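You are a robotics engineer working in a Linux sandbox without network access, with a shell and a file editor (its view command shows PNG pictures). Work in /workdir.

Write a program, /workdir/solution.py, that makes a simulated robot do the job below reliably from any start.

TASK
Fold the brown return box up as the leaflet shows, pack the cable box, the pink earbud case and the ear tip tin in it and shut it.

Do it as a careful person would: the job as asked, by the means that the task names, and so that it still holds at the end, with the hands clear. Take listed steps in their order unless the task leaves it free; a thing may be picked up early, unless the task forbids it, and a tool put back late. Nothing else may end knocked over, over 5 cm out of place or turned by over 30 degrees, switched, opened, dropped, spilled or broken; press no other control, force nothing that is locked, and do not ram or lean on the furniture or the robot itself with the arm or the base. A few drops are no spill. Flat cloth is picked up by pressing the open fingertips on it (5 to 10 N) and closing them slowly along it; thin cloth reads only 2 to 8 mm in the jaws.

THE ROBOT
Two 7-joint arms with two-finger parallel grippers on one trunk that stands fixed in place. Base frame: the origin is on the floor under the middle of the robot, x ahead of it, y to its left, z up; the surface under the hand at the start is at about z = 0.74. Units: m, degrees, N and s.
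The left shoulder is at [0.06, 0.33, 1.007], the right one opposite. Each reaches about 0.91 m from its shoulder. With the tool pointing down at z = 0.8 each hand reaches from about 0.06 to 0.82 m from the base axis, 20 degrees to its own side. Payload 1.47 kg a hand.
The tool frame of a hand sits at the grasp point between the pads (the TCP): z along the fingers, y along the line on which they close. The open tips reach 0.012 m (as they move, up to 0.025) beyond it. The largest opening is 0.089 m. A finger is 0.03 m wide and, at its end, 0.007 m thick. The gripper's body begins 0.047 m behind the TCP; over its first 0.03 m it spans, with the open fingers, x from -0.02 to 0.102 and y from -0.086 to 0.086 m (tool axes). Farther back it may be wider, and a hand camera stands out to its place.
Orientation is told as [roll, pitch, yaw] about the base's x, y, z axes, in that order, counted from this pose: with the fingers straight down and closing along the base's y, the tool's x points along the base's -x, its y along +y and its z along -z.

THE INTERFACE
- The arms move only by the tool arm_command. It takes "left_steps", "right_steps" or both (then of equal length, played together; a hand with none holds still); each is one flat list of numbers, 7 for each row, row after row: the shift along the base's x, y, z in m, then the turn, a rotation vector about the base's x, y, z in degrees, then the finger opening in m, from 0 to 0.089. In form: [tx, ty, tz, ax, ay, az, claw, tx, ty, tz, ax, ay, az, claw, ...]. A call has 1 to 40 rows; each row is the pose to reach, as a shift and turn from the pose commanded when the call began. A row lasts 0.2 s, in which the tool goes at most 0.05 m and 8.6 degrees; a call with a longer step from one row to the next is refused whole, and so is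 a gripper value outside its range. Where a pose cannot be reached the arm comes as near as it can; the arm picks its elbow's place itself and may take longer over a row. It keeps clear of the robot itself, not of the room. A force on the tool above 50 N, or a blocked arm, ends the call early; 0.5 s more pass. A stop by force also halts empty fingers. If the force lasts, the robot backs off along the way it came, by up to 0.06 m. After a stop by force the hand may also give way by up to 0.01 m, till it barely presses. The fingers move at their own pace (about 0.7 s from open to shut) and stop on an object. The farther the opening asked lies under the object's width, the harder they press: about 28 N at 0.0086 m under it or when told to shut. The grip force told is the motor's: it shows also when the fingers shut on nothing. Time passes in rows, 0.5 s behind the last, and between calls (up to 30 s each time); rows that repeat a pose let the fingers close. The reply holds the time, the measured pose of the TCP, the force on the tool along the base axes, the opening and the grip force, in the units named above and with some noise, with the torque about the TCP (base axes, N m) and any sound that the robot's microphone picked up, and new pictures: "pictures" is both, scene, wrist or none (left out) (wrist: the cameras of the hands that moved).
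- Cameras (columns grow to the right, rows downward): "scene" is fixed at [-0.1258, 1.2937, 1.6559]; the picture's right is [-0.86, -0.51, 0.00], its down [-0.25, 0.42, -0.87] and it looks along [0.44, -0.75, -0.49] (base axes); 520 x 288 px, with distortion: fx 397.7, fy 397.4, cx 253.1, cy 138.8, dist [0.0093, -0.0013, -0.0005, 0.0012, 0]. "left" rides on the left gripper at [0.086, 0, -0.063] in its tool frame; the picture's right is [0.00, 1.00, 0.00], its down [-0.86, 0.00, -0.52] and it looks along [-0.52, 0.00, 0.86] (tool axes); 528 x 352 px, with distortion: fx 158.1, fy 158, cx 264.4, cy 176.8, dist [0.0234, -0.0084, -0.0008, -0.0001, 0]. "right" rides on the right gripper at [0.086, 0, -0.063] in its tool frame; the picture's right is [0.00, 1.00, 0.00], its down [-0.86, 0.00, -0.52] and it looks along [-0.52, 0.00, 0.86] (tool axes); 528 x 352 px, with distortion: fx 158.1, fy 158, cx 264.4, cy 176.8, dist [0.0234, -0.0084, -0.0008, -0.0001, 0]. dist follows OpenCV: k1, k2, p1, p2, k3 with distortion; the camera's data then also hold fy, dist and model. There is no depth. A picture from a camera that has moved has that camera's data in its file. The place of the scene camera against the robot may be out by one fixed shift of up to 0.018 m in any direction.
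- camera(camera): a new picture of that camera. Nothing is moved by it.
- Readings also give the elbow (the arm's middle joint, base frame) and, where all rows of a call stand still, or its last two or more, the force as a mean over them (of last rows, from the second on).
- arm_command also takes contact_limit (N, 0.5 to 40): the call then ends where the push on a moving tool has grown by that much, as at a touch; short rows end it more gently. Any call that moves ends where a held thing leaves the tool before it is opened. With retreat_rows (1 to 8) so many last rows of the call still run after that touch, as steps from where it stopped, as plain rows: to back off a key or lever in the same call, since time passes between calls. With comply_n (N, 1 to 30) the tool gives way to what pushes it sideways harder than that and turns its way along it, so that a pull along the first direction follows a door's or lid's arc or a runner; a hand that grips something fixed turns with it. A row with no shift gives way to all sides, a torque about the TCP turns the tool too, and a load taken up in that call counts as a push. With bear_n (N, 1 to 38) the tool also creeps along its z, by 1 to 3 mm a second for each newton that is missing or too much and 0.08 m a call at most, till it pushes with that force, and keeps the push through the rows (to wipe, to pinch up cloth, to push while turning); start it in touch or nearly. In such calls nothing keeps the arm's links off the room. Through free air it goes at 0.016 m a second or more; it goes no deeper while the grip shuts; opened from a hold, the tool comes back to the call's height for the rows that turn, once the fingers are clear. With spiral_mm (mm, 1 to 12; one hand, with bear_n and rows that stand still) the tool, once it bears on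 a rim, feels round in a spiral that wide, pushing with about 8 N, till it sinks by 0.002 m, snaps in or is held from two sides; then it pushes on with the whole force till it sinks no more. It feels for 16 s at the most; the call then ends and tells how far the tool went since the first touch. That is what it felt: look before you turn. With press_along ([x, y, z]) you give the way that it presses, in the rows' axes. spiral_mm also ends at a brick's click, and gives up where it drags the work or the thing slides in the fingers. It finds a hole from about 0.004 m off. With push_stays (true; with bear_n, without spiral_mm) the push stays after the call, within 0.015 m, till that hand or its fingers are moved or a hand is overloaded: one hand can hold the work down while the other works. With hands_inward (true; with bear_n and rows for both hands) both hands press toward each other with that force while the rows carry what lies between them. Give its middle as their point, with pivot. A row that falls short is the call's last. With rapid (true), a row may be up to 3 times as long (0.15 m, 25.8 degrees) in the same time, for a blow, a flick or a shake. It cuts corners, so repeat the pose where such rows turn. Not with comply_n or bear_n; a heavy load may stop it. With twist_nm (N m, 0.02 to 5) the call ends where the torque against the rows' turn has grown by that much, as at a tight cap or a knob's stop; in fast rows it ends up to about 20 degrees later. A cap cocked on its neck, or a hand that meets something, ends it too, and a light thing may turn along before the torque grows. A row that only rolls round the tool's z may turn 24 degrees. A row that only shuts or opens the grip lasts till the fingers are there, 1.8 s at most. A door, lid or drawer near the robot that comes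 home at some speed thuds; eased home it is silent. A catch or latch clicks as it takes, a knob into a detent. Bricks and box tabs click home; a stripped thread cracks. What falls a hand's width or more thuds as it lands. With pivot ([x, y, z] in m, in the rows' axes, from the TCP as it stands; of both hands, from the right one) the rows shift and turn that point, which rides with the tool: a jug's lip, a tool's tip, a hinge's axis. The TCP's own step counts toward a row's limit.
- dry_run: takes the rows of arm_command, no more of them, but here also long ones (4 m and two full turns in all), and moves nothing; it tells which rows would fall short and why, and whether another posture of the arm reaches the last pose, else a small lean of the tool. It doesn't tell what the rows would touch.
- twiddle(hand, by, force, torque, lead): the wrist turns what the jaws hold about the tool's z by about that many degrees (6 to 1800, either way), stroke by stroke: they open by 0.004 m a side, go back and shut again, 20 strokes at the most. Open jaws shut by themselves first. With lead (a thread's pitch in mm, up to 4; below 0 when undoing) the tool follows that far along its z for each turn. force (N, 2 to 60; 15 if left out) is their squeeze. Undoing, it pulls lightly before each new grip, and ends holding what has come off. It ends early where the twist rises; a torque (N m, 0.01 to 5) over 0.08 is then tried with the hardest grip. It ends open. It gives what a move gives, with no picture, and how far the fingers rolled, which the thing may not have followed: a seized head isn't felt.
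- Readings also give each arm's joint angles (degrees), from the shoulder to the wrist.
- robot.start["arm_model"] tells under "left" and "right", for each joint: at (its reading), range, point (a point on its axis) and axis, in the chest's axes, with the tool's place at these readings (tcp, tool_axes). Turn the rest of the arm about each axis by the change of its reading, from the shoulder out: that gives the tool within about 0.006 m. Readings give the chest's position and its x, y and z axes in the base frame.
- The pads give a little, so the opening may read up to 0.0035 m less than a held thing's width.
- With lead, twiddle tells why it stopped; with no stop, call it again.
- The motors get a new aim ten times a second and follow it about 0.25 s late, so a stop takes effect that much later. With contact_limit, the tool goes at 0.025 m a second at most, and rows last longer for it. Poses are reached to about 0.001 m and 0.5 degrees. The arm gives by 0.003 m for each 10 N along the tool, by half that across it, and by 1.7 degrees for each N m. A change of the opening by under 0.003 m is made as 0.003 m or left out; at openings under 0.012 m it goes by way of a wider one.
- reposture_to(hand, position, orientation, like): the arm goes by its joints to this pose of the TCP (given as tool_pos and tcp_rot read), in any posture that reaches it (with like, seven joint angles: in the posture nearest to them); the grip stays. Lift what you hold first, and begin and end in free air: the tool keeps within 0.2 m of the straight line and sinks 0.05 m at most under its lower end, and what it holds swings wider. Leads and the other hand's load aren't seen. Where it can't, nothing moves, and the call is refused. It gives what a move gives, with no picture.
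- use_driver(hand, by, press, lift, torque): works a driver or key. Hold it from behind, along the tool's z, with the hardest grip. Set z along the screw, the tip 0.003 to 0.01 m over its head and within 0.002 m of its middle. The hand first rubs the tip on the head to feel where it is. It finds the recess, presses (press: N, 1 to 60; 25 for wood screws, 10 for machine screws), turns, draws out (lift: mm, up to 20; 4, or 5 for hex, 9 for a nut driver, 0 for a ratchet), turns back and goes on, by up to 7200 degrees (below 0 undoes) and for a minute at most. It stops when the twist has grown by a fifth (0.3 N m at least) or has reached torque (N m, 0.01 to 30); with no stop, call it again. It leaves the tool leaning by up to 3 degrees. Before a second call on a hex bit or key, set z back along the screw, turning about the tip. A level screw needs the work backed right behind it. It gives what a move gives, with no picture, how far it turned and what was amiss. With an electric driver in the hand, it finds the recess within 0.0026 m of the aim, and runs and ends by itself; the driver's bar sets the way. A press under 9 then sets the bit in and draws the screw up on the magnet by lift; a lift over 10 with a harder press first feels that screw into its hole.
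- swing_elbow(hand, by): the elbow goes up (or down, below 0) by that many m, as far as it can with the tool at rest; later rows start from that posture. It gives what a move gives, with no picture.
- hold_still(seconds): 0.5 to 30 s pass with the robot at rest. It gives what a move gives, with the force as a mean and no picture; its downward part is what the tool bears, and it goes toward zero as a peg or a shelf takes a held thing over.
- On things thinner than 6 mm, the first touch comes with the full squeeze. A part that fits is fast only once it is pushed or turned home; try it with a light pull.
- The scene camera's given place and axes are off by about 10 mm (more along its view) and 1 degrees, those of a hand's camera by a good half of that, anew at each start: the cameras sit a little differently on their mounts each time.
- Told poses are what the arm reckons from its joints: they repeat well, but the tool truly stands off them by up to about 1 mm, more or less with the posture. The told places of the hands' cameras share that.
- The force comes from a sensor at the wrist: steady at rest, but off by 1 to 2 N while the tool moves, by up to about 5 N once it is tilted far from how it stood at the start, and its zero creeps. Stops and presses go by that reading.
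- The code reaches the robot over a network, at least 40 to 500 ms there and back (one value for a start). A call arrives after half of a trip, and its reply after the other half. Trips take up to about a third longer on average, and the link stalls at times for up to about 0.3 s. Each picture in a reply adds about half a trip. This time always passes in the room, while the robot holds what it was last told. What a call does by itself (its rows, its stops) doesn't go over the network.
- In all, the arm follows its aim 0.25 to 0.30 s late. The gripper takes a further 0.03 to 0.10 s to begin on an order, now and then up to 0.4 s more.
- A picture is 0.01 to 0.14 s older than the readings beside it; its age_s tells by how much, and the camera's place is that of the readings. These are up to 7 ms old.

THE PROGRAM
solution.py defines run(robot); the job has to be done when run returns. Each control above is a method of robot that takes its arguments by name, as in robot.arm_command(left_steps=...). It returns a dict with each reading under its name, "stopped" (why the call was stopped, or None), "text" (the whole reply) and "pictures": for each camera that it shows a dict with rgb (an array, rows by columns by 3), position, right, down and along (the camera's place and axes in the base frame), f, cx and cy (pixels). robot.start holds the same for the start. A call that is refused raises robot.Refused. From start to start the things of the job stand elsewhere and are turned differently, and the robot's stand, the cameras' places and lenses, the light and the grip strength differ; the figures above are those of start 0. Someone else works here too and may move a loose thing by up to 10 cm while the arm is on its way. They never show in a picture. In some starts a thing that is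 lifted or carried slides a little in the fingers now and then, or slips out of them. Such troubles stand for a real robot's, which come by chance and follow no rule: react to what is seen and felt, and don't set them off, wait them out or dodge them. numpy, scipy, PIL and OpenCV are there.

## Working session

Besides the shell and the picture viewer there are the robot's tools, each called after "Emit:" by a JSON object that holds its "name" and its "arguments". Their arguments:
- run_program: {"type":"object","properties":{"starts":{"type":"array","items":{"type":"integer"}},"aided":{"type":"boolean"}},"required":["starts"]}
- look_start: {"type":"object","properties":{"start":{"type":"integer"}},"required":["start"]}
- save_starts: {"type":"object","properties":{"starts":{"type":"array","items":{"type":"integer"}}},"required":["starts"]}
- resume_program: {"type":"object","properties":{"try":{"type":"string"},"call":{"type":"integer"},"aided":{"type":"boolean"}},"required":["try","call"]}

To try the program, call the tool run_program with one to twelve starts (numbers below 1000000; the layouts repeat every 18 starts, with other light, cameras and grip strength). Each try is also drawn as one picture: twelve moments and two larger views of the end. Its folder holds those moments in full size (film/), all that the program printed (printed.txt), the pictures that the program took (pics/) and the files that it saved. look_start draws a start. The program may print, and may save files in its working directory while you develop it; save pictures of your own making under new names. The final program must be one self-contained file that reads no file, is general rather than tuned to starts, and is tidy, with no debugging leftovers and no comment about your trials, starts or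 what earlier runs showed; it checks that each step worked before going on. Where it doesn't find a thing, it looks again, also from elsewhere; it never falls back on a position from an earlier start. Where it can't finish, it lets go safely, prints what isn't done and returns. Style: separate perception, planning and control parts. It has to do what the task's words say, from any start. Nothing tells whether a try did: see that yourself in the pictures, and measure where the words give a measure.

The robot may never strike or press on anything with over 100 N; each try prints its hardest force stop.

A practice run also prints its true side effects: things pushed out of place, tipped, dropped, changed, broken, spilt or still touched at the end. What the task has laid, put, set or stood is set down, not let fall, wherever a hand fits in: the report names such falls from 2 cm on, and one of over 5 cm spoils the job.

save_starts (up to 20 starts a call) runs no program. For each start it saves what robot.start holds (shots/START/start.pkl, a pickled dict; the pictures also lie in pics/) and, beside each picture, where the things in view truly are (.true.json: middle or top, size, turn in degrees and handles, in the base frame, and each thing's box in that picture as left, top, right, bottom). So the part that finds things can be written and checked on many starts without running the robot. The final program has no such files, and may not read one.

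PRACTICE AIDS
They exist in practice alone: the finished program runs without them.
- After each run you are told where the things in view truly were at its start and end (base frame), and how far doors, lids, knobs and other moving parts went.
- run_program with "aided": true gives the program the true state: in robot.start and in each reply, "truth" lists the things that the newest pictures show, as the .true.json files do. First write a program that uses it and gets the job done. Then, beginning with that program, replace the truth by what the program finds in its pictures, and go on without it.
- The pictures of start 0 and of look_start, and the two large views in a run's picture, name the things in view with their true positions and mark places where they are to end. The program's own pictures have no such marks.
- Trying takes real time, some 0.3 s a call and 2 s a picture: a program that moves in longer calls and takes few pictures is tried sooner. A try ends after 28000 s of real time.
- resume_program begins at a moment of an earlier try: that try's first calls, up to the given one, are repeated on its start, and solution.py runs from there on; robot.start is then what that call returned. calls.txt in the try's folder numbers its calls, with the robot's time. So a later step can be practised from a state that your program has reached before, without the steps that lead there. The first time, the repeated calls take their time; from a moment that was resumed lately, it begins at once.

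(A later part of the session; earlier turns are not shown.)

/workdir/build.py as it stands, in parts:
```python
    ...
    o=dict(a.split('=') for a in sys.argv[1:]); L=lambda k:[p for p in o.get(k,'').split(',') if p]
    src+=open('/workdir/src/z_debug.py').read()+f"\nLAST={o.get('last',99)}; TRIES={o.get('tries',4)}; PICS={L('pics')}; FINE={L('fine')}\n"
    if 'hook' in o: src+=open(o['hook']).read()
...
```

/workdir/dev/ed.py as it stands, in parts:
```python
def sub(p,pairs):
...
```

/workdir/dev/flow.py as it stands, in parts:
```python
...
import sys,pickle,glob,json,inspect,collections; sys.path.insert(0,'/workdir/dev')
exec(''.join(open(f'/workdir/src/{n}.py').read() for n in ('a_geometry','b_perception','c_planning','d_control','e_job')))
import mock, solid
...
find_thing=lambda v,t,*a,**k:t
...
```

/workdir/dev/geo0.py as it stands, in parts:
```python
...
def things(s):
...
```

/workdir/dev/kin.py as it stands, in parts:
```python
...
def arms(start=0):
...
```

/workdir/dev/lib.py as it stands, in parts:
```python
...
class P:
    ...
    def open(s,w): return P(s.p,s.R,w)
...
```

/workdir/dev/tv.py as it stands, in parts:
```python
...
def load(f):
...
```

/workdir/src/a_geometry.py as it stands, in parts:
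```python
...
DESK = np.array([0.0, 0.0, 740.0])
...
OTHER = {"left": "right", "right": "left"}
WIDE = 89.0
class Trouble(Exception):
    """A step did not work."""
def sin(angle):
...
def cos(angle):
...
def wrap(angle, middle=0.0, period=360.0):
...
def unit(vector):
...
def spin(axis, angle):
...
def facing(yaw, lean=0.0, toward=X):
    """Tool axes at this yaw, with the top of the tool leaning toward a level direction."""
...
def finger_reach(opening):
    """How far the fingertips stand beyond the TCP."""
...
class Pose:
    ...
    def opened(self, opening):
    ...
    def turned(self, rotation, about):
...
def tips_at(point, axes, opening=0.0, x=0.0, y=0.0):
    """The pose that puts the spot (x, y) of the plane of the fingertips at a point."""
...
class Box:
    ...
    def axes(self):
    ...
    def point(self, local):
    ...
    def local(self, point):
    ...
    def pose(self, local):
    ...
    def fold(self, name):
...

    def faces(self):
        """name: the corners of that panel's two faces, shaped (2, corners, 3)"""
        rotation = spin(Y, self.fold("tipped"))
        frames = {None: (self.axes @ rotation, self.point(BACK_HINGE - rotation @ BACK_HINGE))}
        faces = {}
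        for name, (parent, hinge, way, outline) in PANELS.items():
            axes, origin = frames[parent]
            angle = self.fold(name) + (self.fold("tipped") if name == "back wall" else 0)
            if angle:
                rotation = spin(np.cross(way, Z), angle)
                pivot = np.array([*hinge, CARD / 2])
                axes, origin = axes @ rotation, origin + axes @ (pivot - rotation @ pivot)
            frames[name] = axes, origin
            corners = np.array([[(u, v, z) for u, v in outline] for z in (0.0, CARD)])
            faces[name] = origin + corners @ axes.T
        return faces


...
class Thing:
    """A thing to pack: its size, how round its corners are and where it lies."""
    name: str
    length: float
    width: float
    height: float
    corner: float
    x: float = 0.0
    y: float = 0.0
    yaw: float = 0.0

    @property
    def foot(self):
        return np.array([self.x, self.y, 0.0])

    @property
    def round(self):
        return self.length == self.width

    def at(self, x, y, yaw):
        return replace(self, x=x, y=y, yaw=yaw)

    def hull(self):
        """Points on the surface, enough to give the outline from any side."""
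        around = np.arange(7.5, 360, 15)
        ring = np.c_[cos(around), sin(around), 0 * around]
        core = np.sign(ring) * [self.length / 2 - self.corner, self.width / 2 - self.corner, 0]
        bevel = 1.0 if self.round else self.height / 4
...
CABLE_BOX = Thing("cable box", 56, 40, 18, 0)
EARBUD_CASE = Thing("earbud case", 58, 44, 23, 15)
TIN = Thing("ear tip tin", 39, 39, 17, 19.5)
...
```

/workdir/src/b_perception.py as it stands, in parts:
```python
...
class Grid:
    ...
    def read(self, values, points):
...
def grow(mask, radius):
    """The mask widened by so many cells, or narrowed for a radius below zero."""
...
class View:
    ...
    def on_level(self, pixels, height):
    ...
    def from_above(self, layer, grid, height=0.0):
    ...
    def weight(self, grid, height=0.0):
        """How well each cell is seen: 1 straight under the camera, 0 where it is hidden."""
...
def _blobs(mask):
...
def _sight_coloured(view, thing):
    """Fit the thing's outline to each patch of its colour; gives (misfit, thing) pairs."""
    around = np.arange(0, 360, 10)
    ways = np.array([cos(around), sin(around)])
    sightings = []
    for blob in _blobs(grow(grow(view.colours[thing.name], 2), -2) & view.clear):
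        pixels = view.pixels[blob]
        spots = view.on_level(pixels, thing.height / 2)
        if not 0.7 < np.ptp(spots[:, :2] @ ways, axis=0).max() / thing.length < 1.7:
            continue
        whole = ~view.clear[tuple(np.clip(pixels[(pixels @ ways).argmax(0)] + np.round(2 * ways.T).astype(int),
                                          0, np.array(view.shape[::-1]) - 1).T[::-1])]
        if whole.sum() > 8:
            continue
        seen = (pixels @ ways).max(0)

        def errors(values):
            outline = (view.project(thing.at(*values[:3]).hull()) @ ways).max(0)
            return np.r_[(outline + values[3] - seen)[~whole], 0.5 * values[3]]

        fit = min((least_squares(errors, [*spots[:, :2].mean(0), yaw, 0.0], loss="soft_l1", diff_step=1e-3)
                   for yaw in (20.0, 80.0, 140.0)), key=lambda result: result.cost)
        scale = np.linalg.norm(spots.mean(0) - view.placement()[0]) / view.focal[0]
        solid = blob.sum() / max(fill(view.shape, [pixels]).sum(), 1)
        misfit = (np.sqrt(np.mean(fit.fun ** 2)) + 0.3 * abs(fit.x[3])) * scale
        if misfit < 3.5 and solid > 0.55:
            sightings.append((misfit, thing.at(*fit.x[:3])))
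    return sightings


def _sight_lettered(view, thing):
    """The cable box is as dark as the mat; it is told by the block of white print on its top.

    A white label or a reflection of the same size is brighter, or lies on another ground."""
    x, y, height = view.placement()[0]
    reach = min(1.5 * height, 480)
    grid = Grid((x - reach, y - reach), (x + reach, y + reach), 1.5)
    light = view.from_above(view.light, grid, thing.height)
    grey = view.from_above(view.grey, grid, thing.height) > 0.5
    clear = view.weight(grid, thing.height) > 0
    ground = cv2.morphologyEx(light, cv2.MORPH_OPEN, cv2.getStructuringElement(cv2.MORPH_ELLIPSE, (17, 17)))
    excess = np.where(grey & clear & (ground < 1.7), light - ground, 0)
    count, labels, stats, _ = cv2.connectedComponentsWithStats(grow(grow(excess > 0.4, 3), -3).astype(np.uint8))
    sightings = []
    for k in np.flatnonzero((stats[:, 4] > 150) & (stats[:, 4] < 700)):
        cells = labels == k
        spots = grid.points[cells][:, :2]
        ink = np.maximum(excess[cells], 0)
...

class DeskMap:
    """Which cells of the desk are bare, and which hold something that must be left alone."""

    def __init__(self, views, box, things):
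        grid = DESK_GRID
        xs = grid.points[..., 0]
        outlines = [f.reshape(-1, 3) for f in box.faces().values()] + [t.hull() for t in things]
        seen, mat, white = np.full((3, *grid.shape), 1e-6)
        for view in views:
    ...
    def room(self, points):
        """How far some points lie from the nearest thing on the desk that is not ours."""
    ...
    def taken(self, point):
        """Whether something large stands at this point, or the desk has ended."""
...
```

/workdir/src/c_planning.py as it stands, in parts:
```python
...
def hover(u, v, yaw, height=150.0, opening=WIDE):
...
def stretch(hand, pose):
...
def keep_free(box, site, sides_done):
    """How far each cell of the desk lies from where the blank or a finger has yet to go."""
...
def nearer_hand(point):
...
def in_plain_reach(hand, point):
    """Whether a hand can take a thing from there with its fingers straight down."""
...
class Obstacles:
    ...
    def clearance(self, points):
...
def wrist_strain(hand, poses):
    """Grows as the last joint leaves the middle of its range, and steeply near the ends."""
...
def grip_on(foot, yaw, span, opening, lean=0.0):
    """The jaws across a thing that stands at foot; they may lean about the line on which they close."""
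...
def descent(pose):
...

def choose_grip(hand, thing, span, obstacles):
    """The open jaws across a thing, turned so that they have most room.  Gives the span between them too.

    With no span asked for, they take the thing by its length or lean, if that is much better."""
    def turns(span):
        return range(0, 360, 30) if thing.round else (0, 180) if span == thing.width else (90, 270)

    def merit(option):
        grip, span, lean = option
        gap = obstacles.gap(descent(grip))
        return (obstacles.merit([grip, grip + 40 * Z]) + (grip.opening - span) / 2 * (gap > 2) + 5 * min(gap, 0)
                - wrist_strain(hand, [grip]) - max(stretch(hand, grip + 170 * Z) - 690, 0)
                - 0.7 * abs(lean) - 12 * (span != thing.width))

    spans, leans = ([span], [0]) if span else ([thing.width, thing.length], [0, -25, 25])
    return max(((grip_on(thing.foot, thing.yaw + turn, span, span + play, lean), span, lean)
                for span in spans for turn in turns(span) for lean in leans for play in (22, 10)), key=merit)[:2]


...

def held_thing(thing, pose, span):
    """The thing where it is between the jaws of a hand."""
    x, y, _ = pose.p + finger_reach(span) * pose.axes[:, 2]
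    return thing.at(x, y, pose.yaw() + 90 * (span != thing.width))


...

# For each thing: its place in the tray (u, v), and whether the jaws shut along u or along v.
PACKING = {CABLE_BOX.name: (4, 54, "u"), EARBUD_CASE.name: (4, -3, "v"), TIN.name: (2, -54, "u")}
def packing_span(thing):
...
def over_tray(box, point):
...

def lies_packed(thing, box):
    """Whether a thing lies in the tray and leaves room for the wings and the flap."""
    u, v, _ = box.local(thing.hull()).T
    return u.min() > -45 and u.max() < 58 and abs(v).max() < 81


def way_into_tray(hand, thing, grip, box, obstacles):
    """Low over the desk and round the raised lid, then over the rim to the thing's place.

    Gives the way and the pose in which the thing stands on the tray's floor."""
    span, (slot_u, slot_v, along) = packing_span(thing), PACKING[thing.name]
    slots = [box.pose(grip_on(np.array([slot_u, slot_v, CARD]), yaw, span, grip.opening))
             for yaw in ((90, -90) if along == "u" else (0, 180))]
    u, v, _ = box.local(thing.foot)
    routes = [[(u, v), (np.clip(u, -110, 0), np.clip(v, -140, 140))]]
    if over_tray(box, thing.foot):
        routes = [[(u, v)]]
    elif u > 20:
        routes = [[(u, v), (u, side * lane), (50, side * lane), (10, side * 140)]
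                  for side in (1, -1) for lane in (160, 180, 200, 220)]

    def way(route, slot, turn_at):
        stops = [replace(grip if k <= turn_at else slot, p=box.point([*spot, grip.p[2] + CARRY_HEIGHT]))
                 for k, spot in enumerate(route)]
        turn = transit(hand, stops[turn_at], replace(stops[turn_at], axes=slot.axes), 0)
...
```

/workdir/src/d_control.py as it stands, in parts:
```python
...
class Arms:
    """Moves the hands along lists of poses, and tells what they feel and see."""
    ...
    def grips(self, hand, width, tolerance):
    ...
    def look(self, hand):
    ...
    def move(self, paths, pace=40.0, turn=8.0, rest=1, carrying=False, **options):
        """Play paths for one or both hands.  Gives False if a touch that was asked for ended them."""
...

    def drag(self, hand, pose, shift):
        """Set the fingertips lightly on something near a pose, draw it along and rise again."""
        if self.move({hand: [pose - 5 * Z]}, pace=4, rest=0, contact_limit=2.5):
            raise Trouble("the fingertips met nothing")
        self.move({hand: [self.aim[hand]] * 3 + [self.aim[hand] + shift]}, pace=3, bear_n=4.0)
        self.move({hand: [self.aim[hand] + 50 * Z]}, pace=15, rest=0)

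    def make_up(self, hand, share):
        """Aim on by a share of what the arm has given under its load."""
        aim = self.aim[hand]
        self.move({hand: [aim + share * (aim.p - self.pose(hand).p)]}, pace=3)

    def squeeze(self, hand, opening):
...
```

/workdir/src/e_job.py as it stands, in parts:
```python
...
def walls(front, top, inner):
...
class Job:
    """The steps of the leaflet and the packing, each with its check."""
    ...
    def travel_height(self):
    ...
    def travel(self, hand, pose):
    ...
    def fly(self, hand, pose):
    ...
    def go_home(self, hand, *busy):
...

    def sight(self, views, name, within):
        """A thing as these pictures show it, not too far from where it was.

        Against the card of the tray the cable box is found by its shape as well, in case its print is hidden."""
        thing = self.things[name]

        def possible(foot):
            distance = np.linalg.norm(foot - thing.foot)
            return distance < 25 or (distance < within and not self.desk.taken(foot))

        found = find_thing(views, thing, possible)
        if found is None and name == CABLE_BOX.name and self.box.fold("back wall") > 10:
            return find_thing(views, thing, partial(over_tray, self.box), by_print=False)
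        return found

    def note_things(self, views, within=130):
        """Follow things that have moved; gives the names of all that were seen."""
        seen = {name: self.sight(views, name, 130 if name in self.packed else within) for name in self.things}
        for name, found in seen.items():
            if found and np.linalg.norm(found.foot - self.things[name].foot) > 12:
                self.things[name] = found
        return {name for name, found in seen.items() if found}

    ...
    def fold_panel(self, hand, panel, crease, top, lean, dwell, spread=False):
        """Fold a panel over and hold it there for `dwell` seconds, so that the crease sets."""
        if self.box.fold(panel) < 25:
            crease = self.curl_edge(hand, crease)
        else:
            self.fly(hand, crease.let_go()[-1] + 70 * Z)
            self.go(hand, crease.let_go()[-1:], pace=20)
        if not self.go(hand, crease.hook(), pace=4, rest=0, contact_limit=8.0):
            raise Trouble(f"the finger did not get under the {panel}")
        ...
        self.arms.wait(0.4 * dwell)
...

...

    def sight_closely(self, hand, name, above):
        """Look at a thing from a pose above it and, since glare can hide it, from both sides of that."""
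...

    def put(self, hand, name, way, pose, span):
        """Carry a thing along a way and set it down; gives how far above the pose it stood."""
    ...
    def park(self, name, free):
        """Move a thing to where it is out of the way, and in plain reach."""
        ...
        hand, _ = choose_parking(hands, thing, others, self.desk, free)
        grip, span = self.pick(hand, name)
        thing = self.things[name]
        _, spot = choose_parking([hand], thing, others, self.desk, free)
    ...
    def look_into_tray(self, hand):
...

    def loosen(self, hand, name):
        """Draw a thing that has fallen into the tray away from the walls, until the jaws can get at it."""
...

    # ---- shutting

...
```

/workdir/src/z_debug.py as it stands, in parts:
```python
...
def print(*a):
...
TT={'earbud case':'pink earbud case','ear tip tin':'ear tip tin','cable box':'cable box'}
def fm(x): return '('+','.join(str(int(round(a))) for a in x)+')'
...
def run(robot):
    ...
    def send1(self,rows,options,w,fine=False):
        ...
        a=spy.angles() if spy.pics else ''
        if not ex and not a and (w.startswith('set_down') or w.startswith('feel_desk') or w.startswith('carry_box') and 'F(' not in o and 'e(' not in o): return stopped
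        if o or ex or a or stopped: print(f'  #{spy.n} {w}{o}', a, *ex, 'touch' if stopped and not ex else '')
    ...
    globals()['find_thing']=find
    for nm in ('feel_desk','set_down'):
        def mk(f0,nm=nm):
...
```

```bash
cd /workdir && for s in 55 57; do echo == $s; sed -n '/FAULT drop/,$p' runs/061_start$s/out.txt | grep -v 'see . q' | head -$((s==55?14:50)) | cut -c1-140; done; echo == 71; sed -n '/FAULT abort/,/\[3\]/p' runs/061_start71/out.txt | cut -c1-140 | head -60; python3 - <<'E'
import cv2,glob,numpy as np,pickle
ims=[]
for s in (55,56,57,62,65):
    fs=sorted(glob.glob(f'/workdir/runs/061_start{s}/view_*.pkl')); 
    for f in fs[::-1]:
        d=pickle.load(open(f,'rb'))
        if d['pic']['position'][2]<1.02 and abs(d['pic']['position'][1]-d['box'][1]/1000)<.02: break
    im=np.asarray(d['pic']['rgb'])[0:260,110:420,::-1].copy(); im=cv2.resize(im,None,fx=1.35,fy=1.35); cv2.putText(im,f[-26:],(2,14),0,.5,(0,255,0),1); ims.append(im)
ims.append(ims[0]*0)
cv2.imwrite('/workdir/v/f.png',np.vstack([np.hstack(ims[:3]),np.hstack(ims[3:])]))
E
```

```text
== 55
FAULT drop at (7,90,88)
pack the cable box: stopped: the held thing left the tool
  #292 note_things cable box (558,15,92) err(-2,-1,2)
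  #299 sight_closely cable box None 
  #299 sight_closely cable box (560,16,90) err(0,0,0)
  #302 sight_closely cable box None 
  #302 sight_closely cable box (560,17,90) err(0,1,0)
  #305 pick:520 L w55.2  
  #307 put:528 L w55.2  
  #309 set_down -1.9
  #315 sight_closely cable box None 
  #315 sight_closely cable box None 
  #317 sight_closely cable box None 
  #317 sight_closely cable box None 
== 57
FAULT drop at (-33,-47,90)
pack the earbud case: stopped: the held thing left the tool
  #325 note_things earbud case (433,62,-35) err(-9,11,-9)
  #332 sight_closely earbud case (429,54,153) err(-13,3,-1)
  #335 sight_closely earbud case (448,60,-31) err(6,9,-5)
  #338 sight_closely earbud case (434,56,145) err(-8,5,-9)
  #339 pick:517 L e(1,2,14) F(-8,-9,31) w72.1  
  #340 pick:518 L e(2,3,41) F(-1,-2,6)  touch
pack the earbud case: a finger met the earbud case
  #343 travel L e(0,0,-2)  
  #355 sight_closely earbud case (431,54,-30) err(-12,3,-5)
  #358 sight_closely earbud case (449,60,-32) err(6,9,-7)
  #361 sight_closely earbud case (435,56,-31) err(-8,5,-6)
  #362 pick:517 L e(0,2,15) F(-8,-9,31) w72.1  
  #363 pick:518 L e(1,3,41) F(-1,0,7)  touch
pack the earbud case: a finger met the earbud case
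  #365 withdraw:116 L e(-1,-2,-3)  
  #366 travel L e(-1,-2,-3)  
  #378 sight_closely earbud case (439,52,-4) err(-6,0,1)
  #381 sight_closely earbud case (444,55,-6) err(-1,3,-1)
  #384 pick:520 L w60.9  
  #386 put:528 L w60.9  
  #388 set_down 1.0
  #394 sight_closely earbud case (314,214,-3) err(-3,0,2)
  #397 pick:520 L w52.9  
pack the earbud case: the jaws missed the earbud case
  #399 let_go L w52.9  touch
  #412 note_things cable box (427,163,87) err(-2,0,0)
  #414 sight_closely earbud case (312,208,-3) err(-5,1,1)
  #417 sight_closely earbud case (317,210,-5) err(0,3,-1)
  #420 pick:520 L w60.9  
  #422 put:528 L w60.9  
  #423 set_down 19.3
  #429 sight_closely earbud case (600,142,-3) err(-5,-1,-1)
  #430 pick:517 L e(-1,1,3) F(-1,1,4) w68.9  
  #431 pick:518 L e(1,1,16)  touch
pack the earbud case: a finger met the earbud case
  #434 travel L w86.9  
  #435 travel L w86.9  
  #437 sweep_views:126 L w86.9  
  #439 note_things earbud case (601,118,1) err(-2,0,0)
  #440 sweep_views:126 L w86.9  
  #443 sweep_views:126 L w86.9  
  #446 sweep_views:126 L w86.9  
  #449 sweep_views:126 L w86.9  
  #452 travel L w86.9  
  #455 travel L e(-22,-23,22) w86.9  left hand out of reach, approached as far as the arm can: row 12 (row 12: the arm is stretched; short b
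pack the earbud case: the left hand cannot reach there
FAILED pack the earbud case
== 71
FAULT abort
raise the left side: injected stop
  #82 withdraw:116 R e(-7,-4,-14)  
  #85 travel R e(-7,-4,-15)  
  #89 see L q0.83 mv3.9 err(-2,0,0)  | LS=16
  #89 see R q0.88 mv3.9 err(-1,0,0)  | 
  #95 see L q0.90 mv4.3 err(-3,0,1) ls=11 | 
  #98 press R e(-2,-1,-4) F(-3,6,32)  
  #100 see L q0.90 mv1.5 err(-3,2,1) ls=13 | 
  #103 feel_desk 1.7
  #105 curl_edge:272 L e(1,6,-1) F(-1,11,2) w46.0  
raise the left side: the finger slid off the edge
  #109 withdraw:116 R e(-8,-4,-14)  
  #110 travel L J(-94,28,118,135,-27,62,41)  
  #111 travel L J(-94,28,118,135,-27,62,41)  
  #112 withdraw:119 L J(-96,31,126,125,-25,76,42)  
  #114 unwind left (-96,31,126,125,-25,76,42) -> (19,-16,1,126,0,70,20) 5s
  #115 travel R e(-7,-4,-14)  
  #119 see L q0.87 mv3.3 err(-2,0,1)  | LS=22
  #119 see R q0.98 mv4.0 err(-2,0,0)  | 
  #125 see L q0.92 mv2.8 err(-3,0,1) ls=19 | 
  #128 press R e(-2,-1,-4) F(-2,3,32)  
  #130 see L q0.92 mv1.4 err(-3,1,1) ls=21 | 
  #133 feel_desk 3.0
  #135 curl_edge:272 L e(0,5,-1) F(-1,9,3) w46.0  
raise the left side: the finger slid off the edge
  #139 withdraw:116 R e(-7,-4,-14)  
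  #142 travel R e(-7,-3,-14)  
  #146 see L q0.95 mv3.1 err(-1,-1,1)  | LS=26
  #146 see R q0.97 mv3.4 err(-1,-1,0)  | 
  #152 see L q0.94 mv1.5 err(-2,0,1) ls=24 | 
  #155 press R e(-1,0,-4) F(-1,5,31)  
  #157 see L q0.92 mv0.8 err(-3,1,1) ls=24 | 
  #160 feel_desk 3.9
  #162 curl_edge:272 L e(1,3,0) F(-1,6,2)  
raise the left side: the finger slid off the edge
  #165 withdraw:116 L J(-64,9,104,144,19,24,24)  
  #166 withdraw:116 R e(-8,-4,-15)  
  #167 travel L J(-102,22,125,135,-20,60,36)  
  #168 travel L J(-103,22,126,136,-21,59,36)  
  #169 withdraw:119 L J(-104,27,132,126,-21,73,38)  
  #171 unwind left (-104,27,132,126,-21,73,38) -> (19,-17,0,126,0,70,19) 5s
  #172 travel R e(-8,-4,-15)  
  #176 see L q0.94 mv2.7 err(-2,-1,1)  | LS=28
  #176 see R q0.98 mv3.7 err(-1,-1,0)  | 
  #182 see L q0.91 mv2.0 err(-3,0,1) ls=26 | 
  #185 press R e(-2,-1,-3) F(-3,6,32)  
  #187 see L q0.90 mv0.6 err(-3,0,1) ls=26 | 
  #191 fold_panel:291 L e(0,2,7) F(-5,11,15)  
  #193 make_up L e(1,0,4) F(-2,5,8)  
  #197 see L q0.88 mv1.0 err(-3,1,0) lb=-40 lf=-41 ls=84 | LS=84 LF=-40 LB=-40
[3] lay the box crosswise call 197 t=457 cpu=24 (380,-118,1) (28,9,-1) (-4,23,30)
FAULT abort
shut the lid: injected stop
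  #455 see L q0.53 mv4.5 err(-2,0,0)  | WT=84 IW=95 BW=49 LID=34
  #455 see R q0.74 mv2.1 err(2,0,0)  | 
  #460 see L q0.67 mv5.1 err(-3,-1,0) bw=40 fl=55 lid=43 | 
  #464 shut_lid:604 L e(1,2,5) F(-1,-2,10)  
  #465 shut_lid:607 L e(1,2,5) F(-1,-2,9)  
  #470 shut_lid:613 R e(1,1,2) F(4,0,4)  
```

View /workdir/v/f.png

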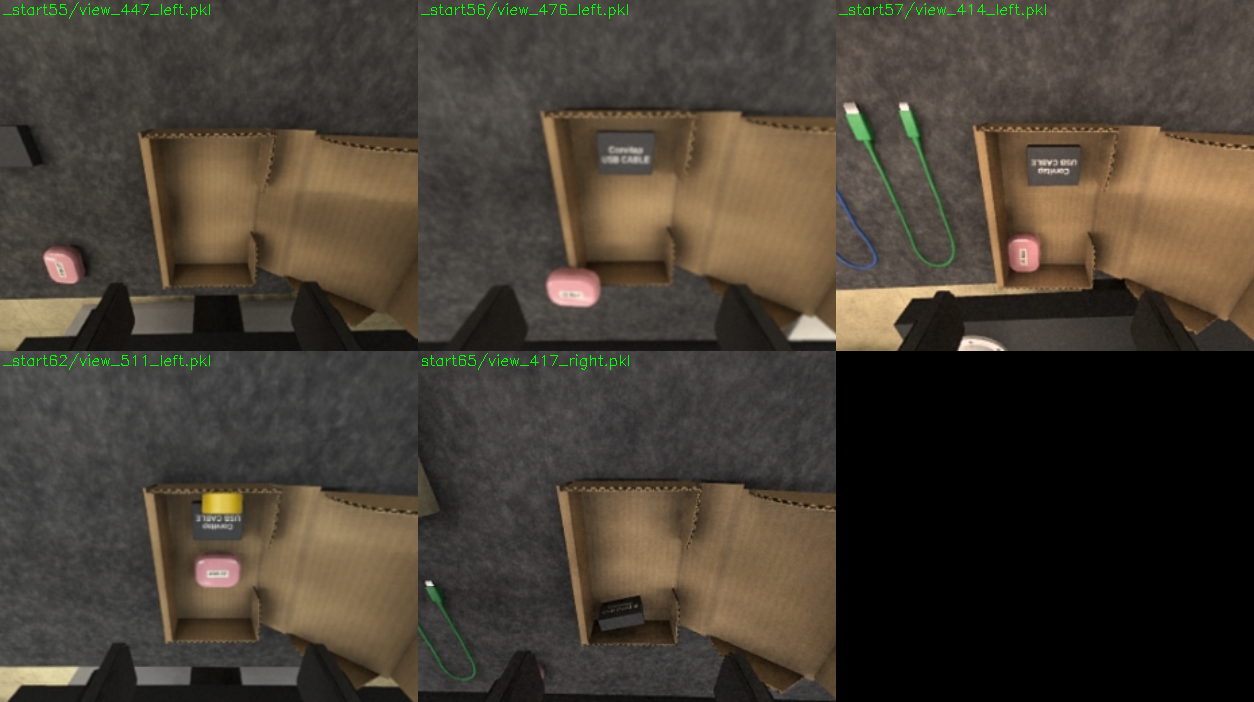

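```bash
cd /workdir && cp -r src src_061 && python3 - <<'E'
exec(open('dev/ed.py').read())
sub('a_geometry',[('''    yaw: float = 0.0

    @property
    def foot(self):
        return np.array([self.x, self.y, 0.0])
''','''    yaw: float = 0.0
    z: float = 0.0

    @property
    def foot(self):
        return np.array([self.x, self.y, self.z])

    @property
    def top(self):
        return self.z + self.height
'''),
('''    def faces(self):''','''    def has_in_tray(self, point, margin=0.0):
        """Whether a point lies over the tray, or within a margin of its three walls."""
        u, v, _ = self.local(point)
        return -60 - margin < u < 66 and abs(v) < 90 + margin

    def faces(self):''')])
sub('b_perception',[
("spots = view.on_level(pixels, thing.height / 2)","spots = view.on_level(pixels, thing.top - thing.height / 2)"),
("view.from_above(view.light, grid, thing.height)","view.from_above(view.light, grid, thing.top)"),
("view.from_above(view.grey, grid, thing.height)","view.from_above(view.grey, grid, thing.top)"),
("view.weight(grid, thing.height) > 0","view.weight(grid, thing.top) > 0"),
('''class DeskMap:''','''def find_patch(view, thing, box):
    """Roughly where a thing lies in or on the tray, on whichever side: at the largest patch of its colour."""
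    mask = grow(grow(view.colours[thing.name], -1), 1) & view.clear
    patches = [view.on_level(view.pixels[blob], 30) for blob in _blobs(mask)]
    patches = [spots for spots in patches if len(spots) > 120 and box.has_in_tray(spots.mean(0), 45)
               and np.ptp(spots, axis=0).max() < 2 * thing.length]
    return thing.at(*max(patches, key=len).mean(0)[:2], thing.yaw) if patches else None


class DeskMap:'''),
])
sub('c_planning',[
(('def choose_grip(','def held_thing('),'''def choose_grip(hand, thing, obstacles, spans, leans=(0,)):
    """The open jaws across a thing, turned so that they have most room.  Gives the span between them too.

    Of the spans and leans that are allowed, the later ones are taken only if they are much better."""
    def turns(span):
        return range(0, 360, 30) if thing.round else (0, 180) if span == thing.width else (90, 270)

    def merit(option):
        grip, span, lean = option
        gap = obstacles.gap(descent(grip))
        return (obstacles.merit([grip, grip + 40 * Z]) + (grip.opening - span) / 2 * (gap > 2) + 5 * min(gap, 0)
                - wrist_strain(hand, [grip]) - max(stretch(hand, grip + 170 * Z) - 690, 0)
                - 0.7 * abs(lean) - 12 * (span != spans[0]))

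    return max(((grip_on(thing.foot, thing.yaw + turn, span, span + play, lean), span, lean)
                for span in spans for turn in turns(span) for lean in leans for play in (22, 10)), key=merit)[:2]


def can_grip(hand, thing, obstacles, spans):
    return obstacles.gap(descent(choose_grip(hand, thing, obstacles, spans)[0])) > -1


def choose_drag(hand, thing, box, obstacles):
    """Shut fingers on top of a thing that lies hemmed in, and the short shift that gives it most room."""
    skin = thing.skin()
    shift = max((length * (cos(angle) * X + sin(angle) * Y) for length in (14, 28) for angle in range(0, 360, 20)),
                key=lambda shift: obstacles.clearance(skin + shift) + obstacles.clearance(skin + shift / 2))
    spot = thing.foot + thing.height * Z + 3 * unit(shift)
    touch = max((tips_at(spot, facing(box.yaw + turn)) for turn in range(0, 360, 90)),
                key=lambda pose: obstacles.merit([pose, pose + shift]) - wrist_strain(hand, [pose]))
    return touch, shift


def overhead(box, point):
    """A pose in the box's axes from which the hand's camera looks straight down on a point."""
    u, v, _ = box.local(point)
    return hover(u, v - 86, -90, 170)


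'''),
(('# For each thing: its place','def lies_packed('),'''# For each thing: its place in the tray (u, v), where it lies lengthwise along u, and the span to grip it by.
PACKING = {CABLE_BOX.name: (4, 54, CABLE_BOX.length), EARBUD_CASE.name: (4, -3, EARBUD_CASE.width),
           TIN.name: (2, -54, TIN.width)}


'''),
("def way_into_tray(hand, thing, grip, box, obstacles):","def way_into_tray(hand, thing, grip, span, box, obstacles):"),
("    span, (slot_u, slot_v, along) = packing_span(thing), PACKING[thing.name]\n","    slot_u, slot_v, _ = PACKING[thing.name]\n"),
('if along == "u" else','if span == thing.length else'),
("    if over_tray(box, thing.foot):\n","    if box.has_in_tray(thing.foot):\n"),
])
sub('d_control',[(('    def drag(','    def make_up('),'''    def feel_top(self, hand, pose):
        """Come down gently toward a pose; gives the height at which the fingertips meet something."""
        if self.move({hand: [pose - 3 * Z]}, pace=2, rest=0, contact_limit=2.0):
            raise Trouble("the fingertips met nothing")
        return self.pose(hand).p[2] - finger_reach(0)

    def drag(self, hand, shift):
        """Bear lightly on what the fingertips touch, and draw it along."""
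        self.move({hand: [self.aim[hand]] * 3 + [self.aim[hand] + shift]}, pace=4, bear_n=3.5)

''')])
sub('e_job',[
(('    def sight(self','    def note_things'),'''    def sight(self, views, thing, within):
        """A thing as these pictures show it, not too far from where it was.

        Against the card of the tray the cable box is found by its shape as well, in case its print is hidden."""
        def possible(foot):
            distance = np.linalg.norm(foot - thing.foot)
            return distance < 25 or (distance < within and not self.desk.taken(foot))

        found = find_thing(views, thing, possible)
        if found is None and thing.name == CABLE_BOX.name and self.box.fold("back wall") > 10:
            return find_thing(views, thing, self.box.has_in_tray, by_print=False)
        return found

'''),
("        seen = {name: self.sight(views, name, 130 if name in self.packed else within) for name in self.things}\n",
 "        seen = {name: self.sight(views, thing, 130 if name in self.packed else within)\n                for name, thing in self.things.items()}\n"),
("if self.box.fold(panel) < 25:","if self.box.fold(panel) < 17:"),
(('    def sight_closely(','    def put('),'''    def sight_closely(self, hand, thing, above):
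        """Look at a thing from a pose above it and, since glare can hide it, from both sides of that."""
        self.travel(hand, above)
        found = self.sight([self.arms.look(hand)], thing, 150)
        for side in (1, -1):
            if found is None:
                self.travel(hand, above + 80 * side * above.axes[:, 1] + (self.travel_height() - above.p[2]) * Z)
                found = self.sight([self.arms.look(hand)], thing, 150)
                self.travel(hand, above)
        if found is None:
            raise Trouble(f"the {thing.name} is not where it was")
        return found

    def pick(self, hand, name, spans, leans=(0,)):
        """Look at a thing from close by and grip it.  Gives the hand's pose and the span between the jaws."""
        for _ in range(4):
            thing = self.things[name]
            grip, span = choose_grip(hand, thing, self.obstacles(name), spans, leans)
            self.go_home(OTHER[hand], thing.y)
            found = self.things[name] = self.sight_closely(hand, thing, grip.opened(WIDE) + 82 * Z)
            turn = 0 if thing.round else wrap(found.yaw - thing.yaw, period=180)
            if np.linalg.norm(found.foot - thing.foot) < 15 and abs(turn) < 20:
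                return self.close_on(hand, name, grip.turned(spin(Z, turn), thing.foot) + (found.foot - thing.foot), span)
        raise Trouble(f"the {name} does not stay where it is")

    def close_on(self, hand, name, grip, span):
        self.arms.move({hand: [grip + 60 * Z]}, pace=25)
        if not self.arms.move({hand: [grip]}, pace=5, contact_limit=5.0):
            raise Trouble(f"a finger met something beside the {name}")
        self.arms.squeeze(hand, span - 9)
        if not self.arms.grips(hand, span, 4.5):
            raise Trouble(f"the jaws missed the {name}")
        return grip.opened(span - 9), span

'''),
("        grip, span = self.pick(hand, name)\n","        grip, span = self.pick(hand, name, (thing.width, thing.length), leans=(0, -25, 25))\n"),
(('    def loosen(','    # ---- shutting'),'''    def look_down_on(self, hand, name):
        """Find a thing at the tray however it lies.  Gives a picture taken from straight above it."""
        for _ in range(3):
            thing = self.things[name]
            self.fly(hand, overhead(self.box, thing.foot))
            view = self.arms.look(hand)
            found = self.sight([view], thing, 150) or find_patch(view, thing, self.box)
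            if found is None:
                raise Trouble(f"the {name} is not where it was")
            self.things[name] = found
            if np.linalg.norm(found.foot - thing.foot) < 15:
                break
        return view

    def retrieve(self, hand, name):
        """Grip a thing that has fallen at the tray, at the height at which it is felt.

        If it is hemmed in or does not lie flat, it is first drawn to where there is more room."""
        for _ in range(5):
            view = self.look_down_on(hand, name)
            thing, obstacles = self.things[name], self.obstacles(name)
            spans = (thing.width, thing.length)
            touch, shift = choose_drag(hand, thing, self.box, obstacles)
            self.travel(hand, touch + 70 * Z)
            top = self.arms.feel_top(hand, touch)
            flat = self.sight([view], replace(thing, z=max(top - thing.height, 0)), 25)
            if flat and can_grip(hand, flat, obstacles, spans):
                grip, span = choose_grip(hand, flat, obstacles, spans)
                self.travel(hand, grip + 82 * Z)
                return self.close_on(hand, name, grip, span)
            self.arms.drag(hand, shift)
            self.look_into_tray(hand)
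        raise Trouble(f"the jaws cannot get at the {name}")

    def pack(self, name):
        self.packed.discard(name)
        hand, spans = nearer_hand(self.things[name].foot), PACKING[name][2:]
        self.look_into_tray(hand)
        thing, obstacles = self.things[name], self.obstacles(name)
        if self.box.has_in_tray(thing.foot, 45):
            grip, span = self.retrieve(hand, name)
        else:
            if not (in_plain_reach(hand, thing.foot) and can_grip(hand, thing, obstacles, spans)):
                self.park(name, keep_free(self.box, self.box, sides_done=True))
            hand = nearer_hand(self.things[name].foot)
            grip, span = self.pick(hand, name, spans)
        way, slot = way_into_tray(hand, self.things[name], grip, span, self.box, self.obstacles(name))
        rise = self.put(hand, name, way, slot, span)
        self.look_into_tray(hand)
        if rise + thing.height > 44 or not lies_packed(self.things[name], self.box):
            raise Trouble(f"the {name} does not lie well in the tray")
        self.packed.add(name)

'''),
])
E
grep -n "over_tray\|packing_span" src/*.py
python3 - <<'E'
s=open('/workdir/src/z_debug.py').read()
s=s.replace("for nm in ('feel_desk','set_down'):","for nm in ('feel_desk','set_down','feel_top'):")
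s=s.replace("w.startswith('feel_desk')","w.startswith('feel_')")
open('/workdir/src/z_debug.py','w').write(s)
E
cat > dev/hook_drops.py <<'E'

def HOOK(job,spy,J,robot):
    import random
    rnd=random.Random(SEED+int(job.box.x*7)); at0=job.attempt; put0=Job.put; S={'spot':None}
    def tru(name):
        T=spy.truth[TT[name]]; return fm(job.box.local(np.array(T['centre'])*1000-DESK))
    def put(s,hand,name,way,pose,span):
        if S['spot'] is None: return put0(s,hand,name,way,pose,span)
        (u,v,turn),S['spot']=S['spot'],None; A=s.arms; A.move({hand:way},pace=25,carrying=True); a=way[-1].turned(spin(Z,turn),way[-1].p); a=replace(a,p=s.box.point([u,v,a.p[2]]))
        A.move({hand:[a]},pace=25,rest=2); A.move({hand:[a.opened(min(span+24,89))]},rest=4); A.move({hand:[a]},rest=3)
        s.things[name]=held_thing(s.things[name],A.pose(hand),span); print('DROP',name,(u,v,turn)); raise Trouble('dropped')
    Job.put=put
    rt0=Job.retrieve
    def retrieve(s,hand,name): print('  retrieve; truly',tru(name)); return rt0(s,hand,name)
    Job.retrieve=retrieve
    dr0=Arms.drag
    def drag(s,hand,shift): print('  drag',fm(shift@job.box.axes),'from',tru(J['name'])); return dr0(s,hand,shift)
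    Arms.drag=drag
    def attempt(name,step,tries):
        if not name.startswith('pack'): return at0(name,step,tries)
        J['name']=name[9:]
        for k in range(ROUNDS):
            kind=rnd.random(); d=rnd.uniform(-35,25)
            u,v=(round(-58-d),rnd.randint(-80,80)) if kind<.35 else (rnd.randint(-40,25),round((90+d)*rnd.choice((1,-1)))) if kind<.8 else (rnd.randint(-20,20),rnd.randint(-50,50))
            S['spot']=(u,v,rnd.choice((0,0,0,20,-30)))
            ok=at0(name,step,tries+1); print('RESULT',ok,J['name'],tru(J['name']),'box',fm([job.box.x,job.box.y,job.box.yaw]))
            if not ok: return False
        return True
    job.attempt=attempt
SEED=1; ROUNDS=3
E
python3 build.py tries=5 hook=dev/hook_drops.py; python3 dev/flow.py 0 4 | tail -5; grep -a '^\[13\]' runs/061_*/out.txt | cut -c1-70
```

```text
raise the back wall      gap 86 (4, travel)  max 643 (0, r)  min 408 (0, l) x 430 0 box -9 (0, r, swing_tray) roll 45 (4, l, travel)
pack the cable box       gap 130 (4, travel)  max 689 (0, r)  min 213 (4, r) x 270 4 box 3 (4, r, squeeze) roll 55 (4, r, put)
pack the earbud case     gap 95 (4, travel)  max 622 (0, r)  min 278 (4, l) x 296 4 box 30 (0, l, put) roll -65 (0, l, put)
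pack the ear tip tin     gap 123 (4, travel)  max 690 (0, r)  min 237 (4, r) x 270 4 box 10 (4, r, put) roll 55 (4, r, put)
shut the lid             gap 29 (0, shut_lid)  max 638 (0, l)  min 408 (0, l) x 430 0 box -34 (0, r, shut_lid) roll 119 (4, l, shut_lid)
runs/061_start54/out.txt:[13] pack the cable box call 272 t=625 cpu=32
runs/061_start55/out.txt:[13] pack the cable box call 272 t=650 cpu=33
runs/061_start56/out.txt:[13] pack the cable box call 272 t=716 cpu=36
runs/061_start57/out.txt:[13] pack the cable box call 286 t=669 cpu=33
runs/061_start59/out.txt:[13] pack the cable box call 260 t=710 cpu=36
runs/061_start62/out.txt:[13] pack the cable box call 308 t=844 cpu=37
runs/061_start63/out.txt:[13] pack the cable box call 297 t=705 cpu=41
runs/061_start64/out.txt:[13] pack the cable box call 272 t=631 cpu=32
runs/061_start65/out.txt:[13] pack the cable box call 246 t=639 cpu=30
runs/061_start67/out.txt:[13] pack the cable box call 292 t=685 cpu=36
runs/061_start69/out.txt:[13] pack the cable box call 268 t=651 cpu=34
runs/061_start71/out.txt:[13] pack the cable box call 383 t=958 cpu=46
```

Emit:
{"name": "resume_program", "arguments": {"try": "061_start64", "call": 272, "aided": true}}

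```text
start 64: the program ran to its end; ended at 1325 s after 359 calls; force stops 0; side effects: none; picture: runs/062_start64/film.png
truly, at the start (base frame, m): brown return box middle [0.487, 0.007, 0.741], turned -72.0 degrees; cable box middle [0.381, -0.27, 0.749], turned 175.0 degrees; brown return box inside top [0.489, 0.007, 0.743], turned -72.0 degrees; pink earbud case middle [0.428, 0.248, 0.751], turned -151.0 degrees; ear tip tin middle [0.67, -0.169, 0.748], turned -50.0 degrees; brown return box left side middle [0.451, 0.118, 0.741], turned to 0.0 degrees (shut 90.0, open 0.0); brown return box left front ear middle [0.368, 0.091, 0.741], turned to -0.0 degrees (shut 90.0, open 0.0); brown return box left back ear middle [0.533, 0.144, 0.741], turned to 0.0 degrees (shut 90.0, open 0.0); brown return box right side middle [0.523, -0.104, 0.741], turned to 0.0 degrees (shut 90.0, open 0.0); brown return box right front ear middle [0.44, -0.131, 0.741], turned to -0.0 degrees (shut 90.0, open 0.0); brown return box front wall middle [0.405, -0.02, 0.741], turned to -0.0 degrees (shut 90.0, open 0.0); brown return box back wall middle [0.57, 0.034, 0.741], turned to -0.0 degrees (shut 90.0, open 0.0); brown return box left lid wing middle [0.618, 0.16, 0.741], turned to 0.0 degrees (shut 90.0, open 0.0); brown return box right back ear middle [0.605, -0.077, 0.741], turned to 0.0 degrees (shut 90.0, open 0.0); brown return box wall top middle [0.378, -0.029, 0.741], turned to -0.0 degrees (shut 90.0, open 0.0); brown return box inner wall middle [0.351, -0.037, 0.741], turned to -0.0 degrees (shut 90.0, open 0.0)
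truly, at the end (base frame, m): brown return box middle [0.505, 0.022, 0.741], turned -180.0 degrees; cable box middle [0.516, 0.017, 0.771], turned 91.0 degrees; brown return box inside top [0.505, 0.021, 0.743], turned -180.0 degrees; pink earbud case middle [0.428, 0.248, 0.751], turned -151.0 degrees; ear tip tin middle [0.694, -0.239, 0.748], turned -50.0 degrees; brown return box lid flap middle [0.507, -0.165, 0.862], turned to 59.7 degrees (shut 90.0, open 0.0); brown return box wall top middle [0.505, 0.081, 0.792], turned to 84.9 degrees (shut 90.0, open 0.0); brown return box inner wall middle [0.505, 0.077, 0.767], turned to 94.3 degrees (shut 90.0, open 0.0); brown return box front wall middle [0.505, 0.084, 0.767], turned to 89.5 degrees (shut 90.0, open 0.0); brown return box left side middle [0.596, 0.023, 0.767], turned to 91.3 degrees (shut 90.0, open 0.0); brown return box left back ear middle [0.569, -0.035, 0.766], turned to 90.1 degrees (shut 90.0, open 0.0); brown return box left lid wing middle [0.592, -0.113, 0.823], turned to 94.4 degrees (shut 90.0, open 0.0); brown return box lid middle [0.507, -0.123, 0.807], turned to -0.4 degrees (shut 90.0, open 0.0); brown return box right front ear middle [0.443, 0.08, 0.766], turned to 89.6 degrees (shut 90.0, open 0.0); brown return box right lid wing middle [0.421, -0.115, 0.823], turned to 94.7 degrees (shut 90.0, open 0.0); brown return box back wall middle [0.506, -0.059, 0.757], turned to 38.3 degrees (shut 90.0, open 0.0)
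truly, parts that move: brown return box left side turns from 90 (shut) to 0 (open) degrees: 0 at the start, 0 to 159.2 on the way, 91.3 at the end; brown return box left front ear turns from 90 (shut) to 0 (open) degrees: -0 at the start, -73.1 to 159.7 on the way, 89.6 at the end; brown return box left back ear turns from 90 (shut) to 0 (open) degrees: 0 at the start, -73.1 to 158.9 on the way, 90.1 at the end; brown return box right side turns from 90 (shut) to 0 (open) degrees: 0 at the start, 0 to 158.6 on the way, 91.3 at the end; brown return box right front ear turns from 90 (shut) to 0 (open) degrees: -0 at the start, -71.4 to 159.4 on the way, 89.6 at the end; brown return box front wall turns from 90 (shut) to 0 (open) degrees: -0 at the start, -0.1 to 90.6 on the way, 89.5 at the end; brown return box back wall turns from 90 (shut) to 0 (open) degrees: -0 at the start, -1.1 to 90 on the way, 38.3 at the end; brown return box left lid wing turns from 90 (shut) to 0 (open) degrees: 0 at the start, 0 to 162.4 on the way, 94.4 at the end
```

Emit:
{"name": "resume_program", "arguments": {"try": "061_start65", "call": 246, "aided": true}}

```text
start 65: the program ran to its end; ended at 938 s after 143 calls; force stops 0; side effects: none; picture: runs/063_start65/film.png
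truly, at the start (base frame, m): brown return box middle [0.384, -0.099, 0.741], turned -98.0 degrees; cable box middle [0.27, -0.309, 0.749], turned -34.0 degrees; brown return box inside top [0.386, -0.099, 0.743], turned -98.0 degrees; pink earbud case middle [0.278, 0.164, 0.751], turned 30.0 degrees; ear tip tin middle [0.354, -0.307, 0.748], turned 15.0 degrees; brown return box left back ear middle [0.486, 0.004, 0.741], turned to 0.0 degrees (shut 90.0, open 0.0); brown return box left side middle [0.401, 0.017, 0.741], turned to 0.0 degrees (shut 90.0, open 0.0); brown return box left lid wing middle [0.569, -0.019, 0.741], turned to 0.0 degrees (shut 90.0, open 0.0); brown return box left front ear middle [0.314, 0.029, 0.741], turned to -0.0 degrees (shut 90.0, open 0.0); brown return box back wall middle [0.47, -0.111, 0.741], turned to -0.0 degrees (shut 90.0, open 0.0); brown return box right back ear middle [0.453, -0.226, 0.741], turned to 0.0 degrees (shut 90.0, open 0.0); brown return box right lid wing middle [0.539, -0.227, 0.741], turned to 0.0 degrees (shut 90.0, open 0.0); repaired phone middle [0.601, 0.252, 0.783], turned -90.0 degrees; brown return box lid middle [0.551, -0.123, 0.741], turned to -0.0 degrees (shut 90.0, open 0.0); green narrow plug middle [0.429, 0.258, 0.744], turned -90.0 degrees; brown return box front wall middle [0.298, -0.086, 0.741], turned to -0.0 degrees (shut 90.0, open 0.0)
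truly, at the end (base frame, m): brown return box middle [0.476, -0.007, 0.741], turned -179.0 degrees; cable box middle [0.423, 0.069, 0.768], turned 91.0 degrees; brown return box inside top [0.476, -0.009, 0.743], turned -179.0 degrees; pink earbud case middle [0.278, 0.164, 0.751], turned 30.0 degrees; ear tip tin middle [0.354, -0.307, 0.748], turned 15.0 degrees; brown return box lid flap middle [0.481, -0.193, 0.863], turned to 60.9 degrees (shut 90.0, open 0.0); brown return box right side middle [0.385, -0.009, 0.767], turned to 91.4 degrees (shut 90.0, open 0.0); brown return box wall top middle [0.475, 0.052, 0.792], turned to 83.9 degrees (shut 90.0, open 0.0); brown return box right lid wing middle [0.395, -0.145, 0.824], turned to 96.0 degrees (shut 90.0, open 0.0); brown return box lid middle [0.48, -0.152, 0.808], turned to -0.3 degrees (shut 90.0, open 0.0); brown return box inner wall middle [0.475, 0.048, 0.768], turned to 95.2 degrees (shut 90.0, open 0.0); brown return box front wall middle [0.475, 0.055, 0.767], turned to 89.5 degrees (shut 90.0, open 0.0); brown return box right back ear middle [0.415, -0.066, 0.766], turned to 92.1 degrees (shut 90.0, open 0.0); brown return box left lid wing middle [0.565, -0.141, 0.824], turned to 94.7 degrees (shut 90.0, open 0.0); brown return box back wall middle [0.478, -0.088, 0.757], turned to 38.6 degrees (shut 90.0, open 0.0); brown return box left back ear middle [0.541, -0.063, 0.766], turned to 91.3 degrees (shut 90.0, open 0.0)
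truly, parts that move: brown return box left back ear turns from 90 (shut) to 0 (open) degrees: 0 at the start, -71.9 to 160.8 on the way, 91.3 at the end; brown return box left side turns from 90 (shut) to 0 (open) degrees: 0 at the start, 0 to 158.8 on the way, 91.4 at the end; brown return box left lid wing turns from 90 (shut) to 0 (open) degrees: 0 at the start, 0 to 161.6 on the way, 94.7 at the end; brown return box left front ear turns from 90 (shut) to 0 (open) degrees: -0 at the start, -72 to 157.9 on the way, 89.6 at the end; brown return box back wall turns from 90 (shut) to 0 (open) degrees: -0 at the start, -1.3 to 89.7 on the way, 38.6 at the end; brown return box right back ear turns from 90 (shut) to 0 (open) degrees: 0 at the start, -74.5 to 162 on the way, 92.1 at the end; brown return box right lid wing turns from 90 (shut) to 0 (open) degrees: 0 at the start, 0 to 163.4 on the way, 96 at the end; brown return box lid turns from 90 (shut) to 0 (open) degrees: -0 at the start, -0.3 to 0.9 on the way, -0.3 at the end
```

```bash
cd /workdir; for d in runs/062* runs/063*; do echo == $d; grep -a -v -E 'see . q|travel|withdraw|sweep_views' $d/out.txt | cut -c1-110 | uniq | head -48; done; python3 dev/crop.py c 70 2.2 $(ls runs/062*/view_* | tail -4) $(ls runs/063*/view_* | tail -4)
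```

```text
== runs/062_start64
resumed 061_start64/state_13.pkl 1
[13] pack the cable box call 272 t=0 cpu=0 (502,24,-90) (-4,6,2) (25,13,-5)
  #278 sight_closely cable box (383,-424,176) err(0,0,1)
  #281 close_on:519 R w55.1  
  #282 put:786 R w55.1  
  #283 put:786 R w55.1  
  #284 put:787 R w55.1  
DROP cable box (-33, -26, 0)
pack the cable box: dropped
  #299 note_things cable box (472,75,96) err(-5,22,6)
  retrieve; truly (-29,-25,31)
  #306 look_down_on cable box None 
  #308 look_down_on cable box None 
  #310 feel_top 58.6
  #310 retrieve cable box None 
  drag (28,5,0) from (-29,-25,31)
  #311 drag L e(1,0,4) F(1,-1,4)  
  #317 look_down_on cable box None 
  #319 look_down_on cable box None 
  #321 feel_top 59.7
  #321 retrieve cable box None 
  drag (18,22,0) from (-10,-26,31)
  #322 drag L e(0,1,5) F(1,-1,6)  
  #328 look_down_on cable box None 
  #330 feel_top 59.6
  #330 retrieve cable box None 
  drag (18,22,0) from (-8,-23,31)
  #331 drag L e(1,0,5) F(1,-1,6)  
  #337 look_down_on cable box None 
  #339 feel_top 59.7
  #339 retrieve cable box None 
  drag (18,22,0) from (-6,-21,31)
  #340 drag L e(1,-1,5) F(1,0,5)  
  #346 look_down_on cable box None 
  #348 feel_top 59.6
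  #348 retrieve cable box None 
  drag (9,26,0) from (-5,-19,31)
  #349 drag L e(1,0,6) F(0,0,6)  
pack the cable box: the jaws cannot get at the cable box
  retrieve; truly (-5,-19,31)
  #379 look_down_on cable box None 
  #381 feel_top 59.6
  #381 retrieve cable box None 
  drag (9,26,0) from (-5,-19,31)
  #382 drag L e(0,0,6) F(0,-1,5)  
  #388 look_down_on cable box None 
  #390 feel_top 59.5
  #390 retrieve cable box None 
== runs/063_start65
resumed 061_start65/state_13.pkl 1
[13] pack the cable box call 246 t=0 cpu=0 (476,-4,272) (6,0,0) (22,14,-4)
  #252 sight_closely cable box (270,-309,146) err(0,0,0)
  #255 close_on:519 R w55.2  
  #256 put:786 R w55.2  
  #257 put:787 R w55.2  
DROP cable box (-59, -54, 0)
pack the cable box: dropped
  retrieve; truly (-79,-50,28)
  #285 look_down_on cable box None 
pack the cable box: the cable box is not where it was
  retrieve; truly (-79,-50,28)
  #311 look_down_on cable box None 
pack the cable box: the cable box is not where it was
  retrieve; truly (-79,-49,28)
  #337 look_down_on cable box None 
pack the cable box: the cable box is not where it was
  retrieve; truly (-79,-50,28)
  #363 look_down_on cable box None 
pack the cable box: the cable box is not where it was
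  retrieve; truly (-78,-52,28)
  #389 look_down_on cable box None 
pack the cable box: the cable box is not where it was
RESULT False cable box (-78,-52,28) box (476,-9,271)
FAILED pack the cable box
```

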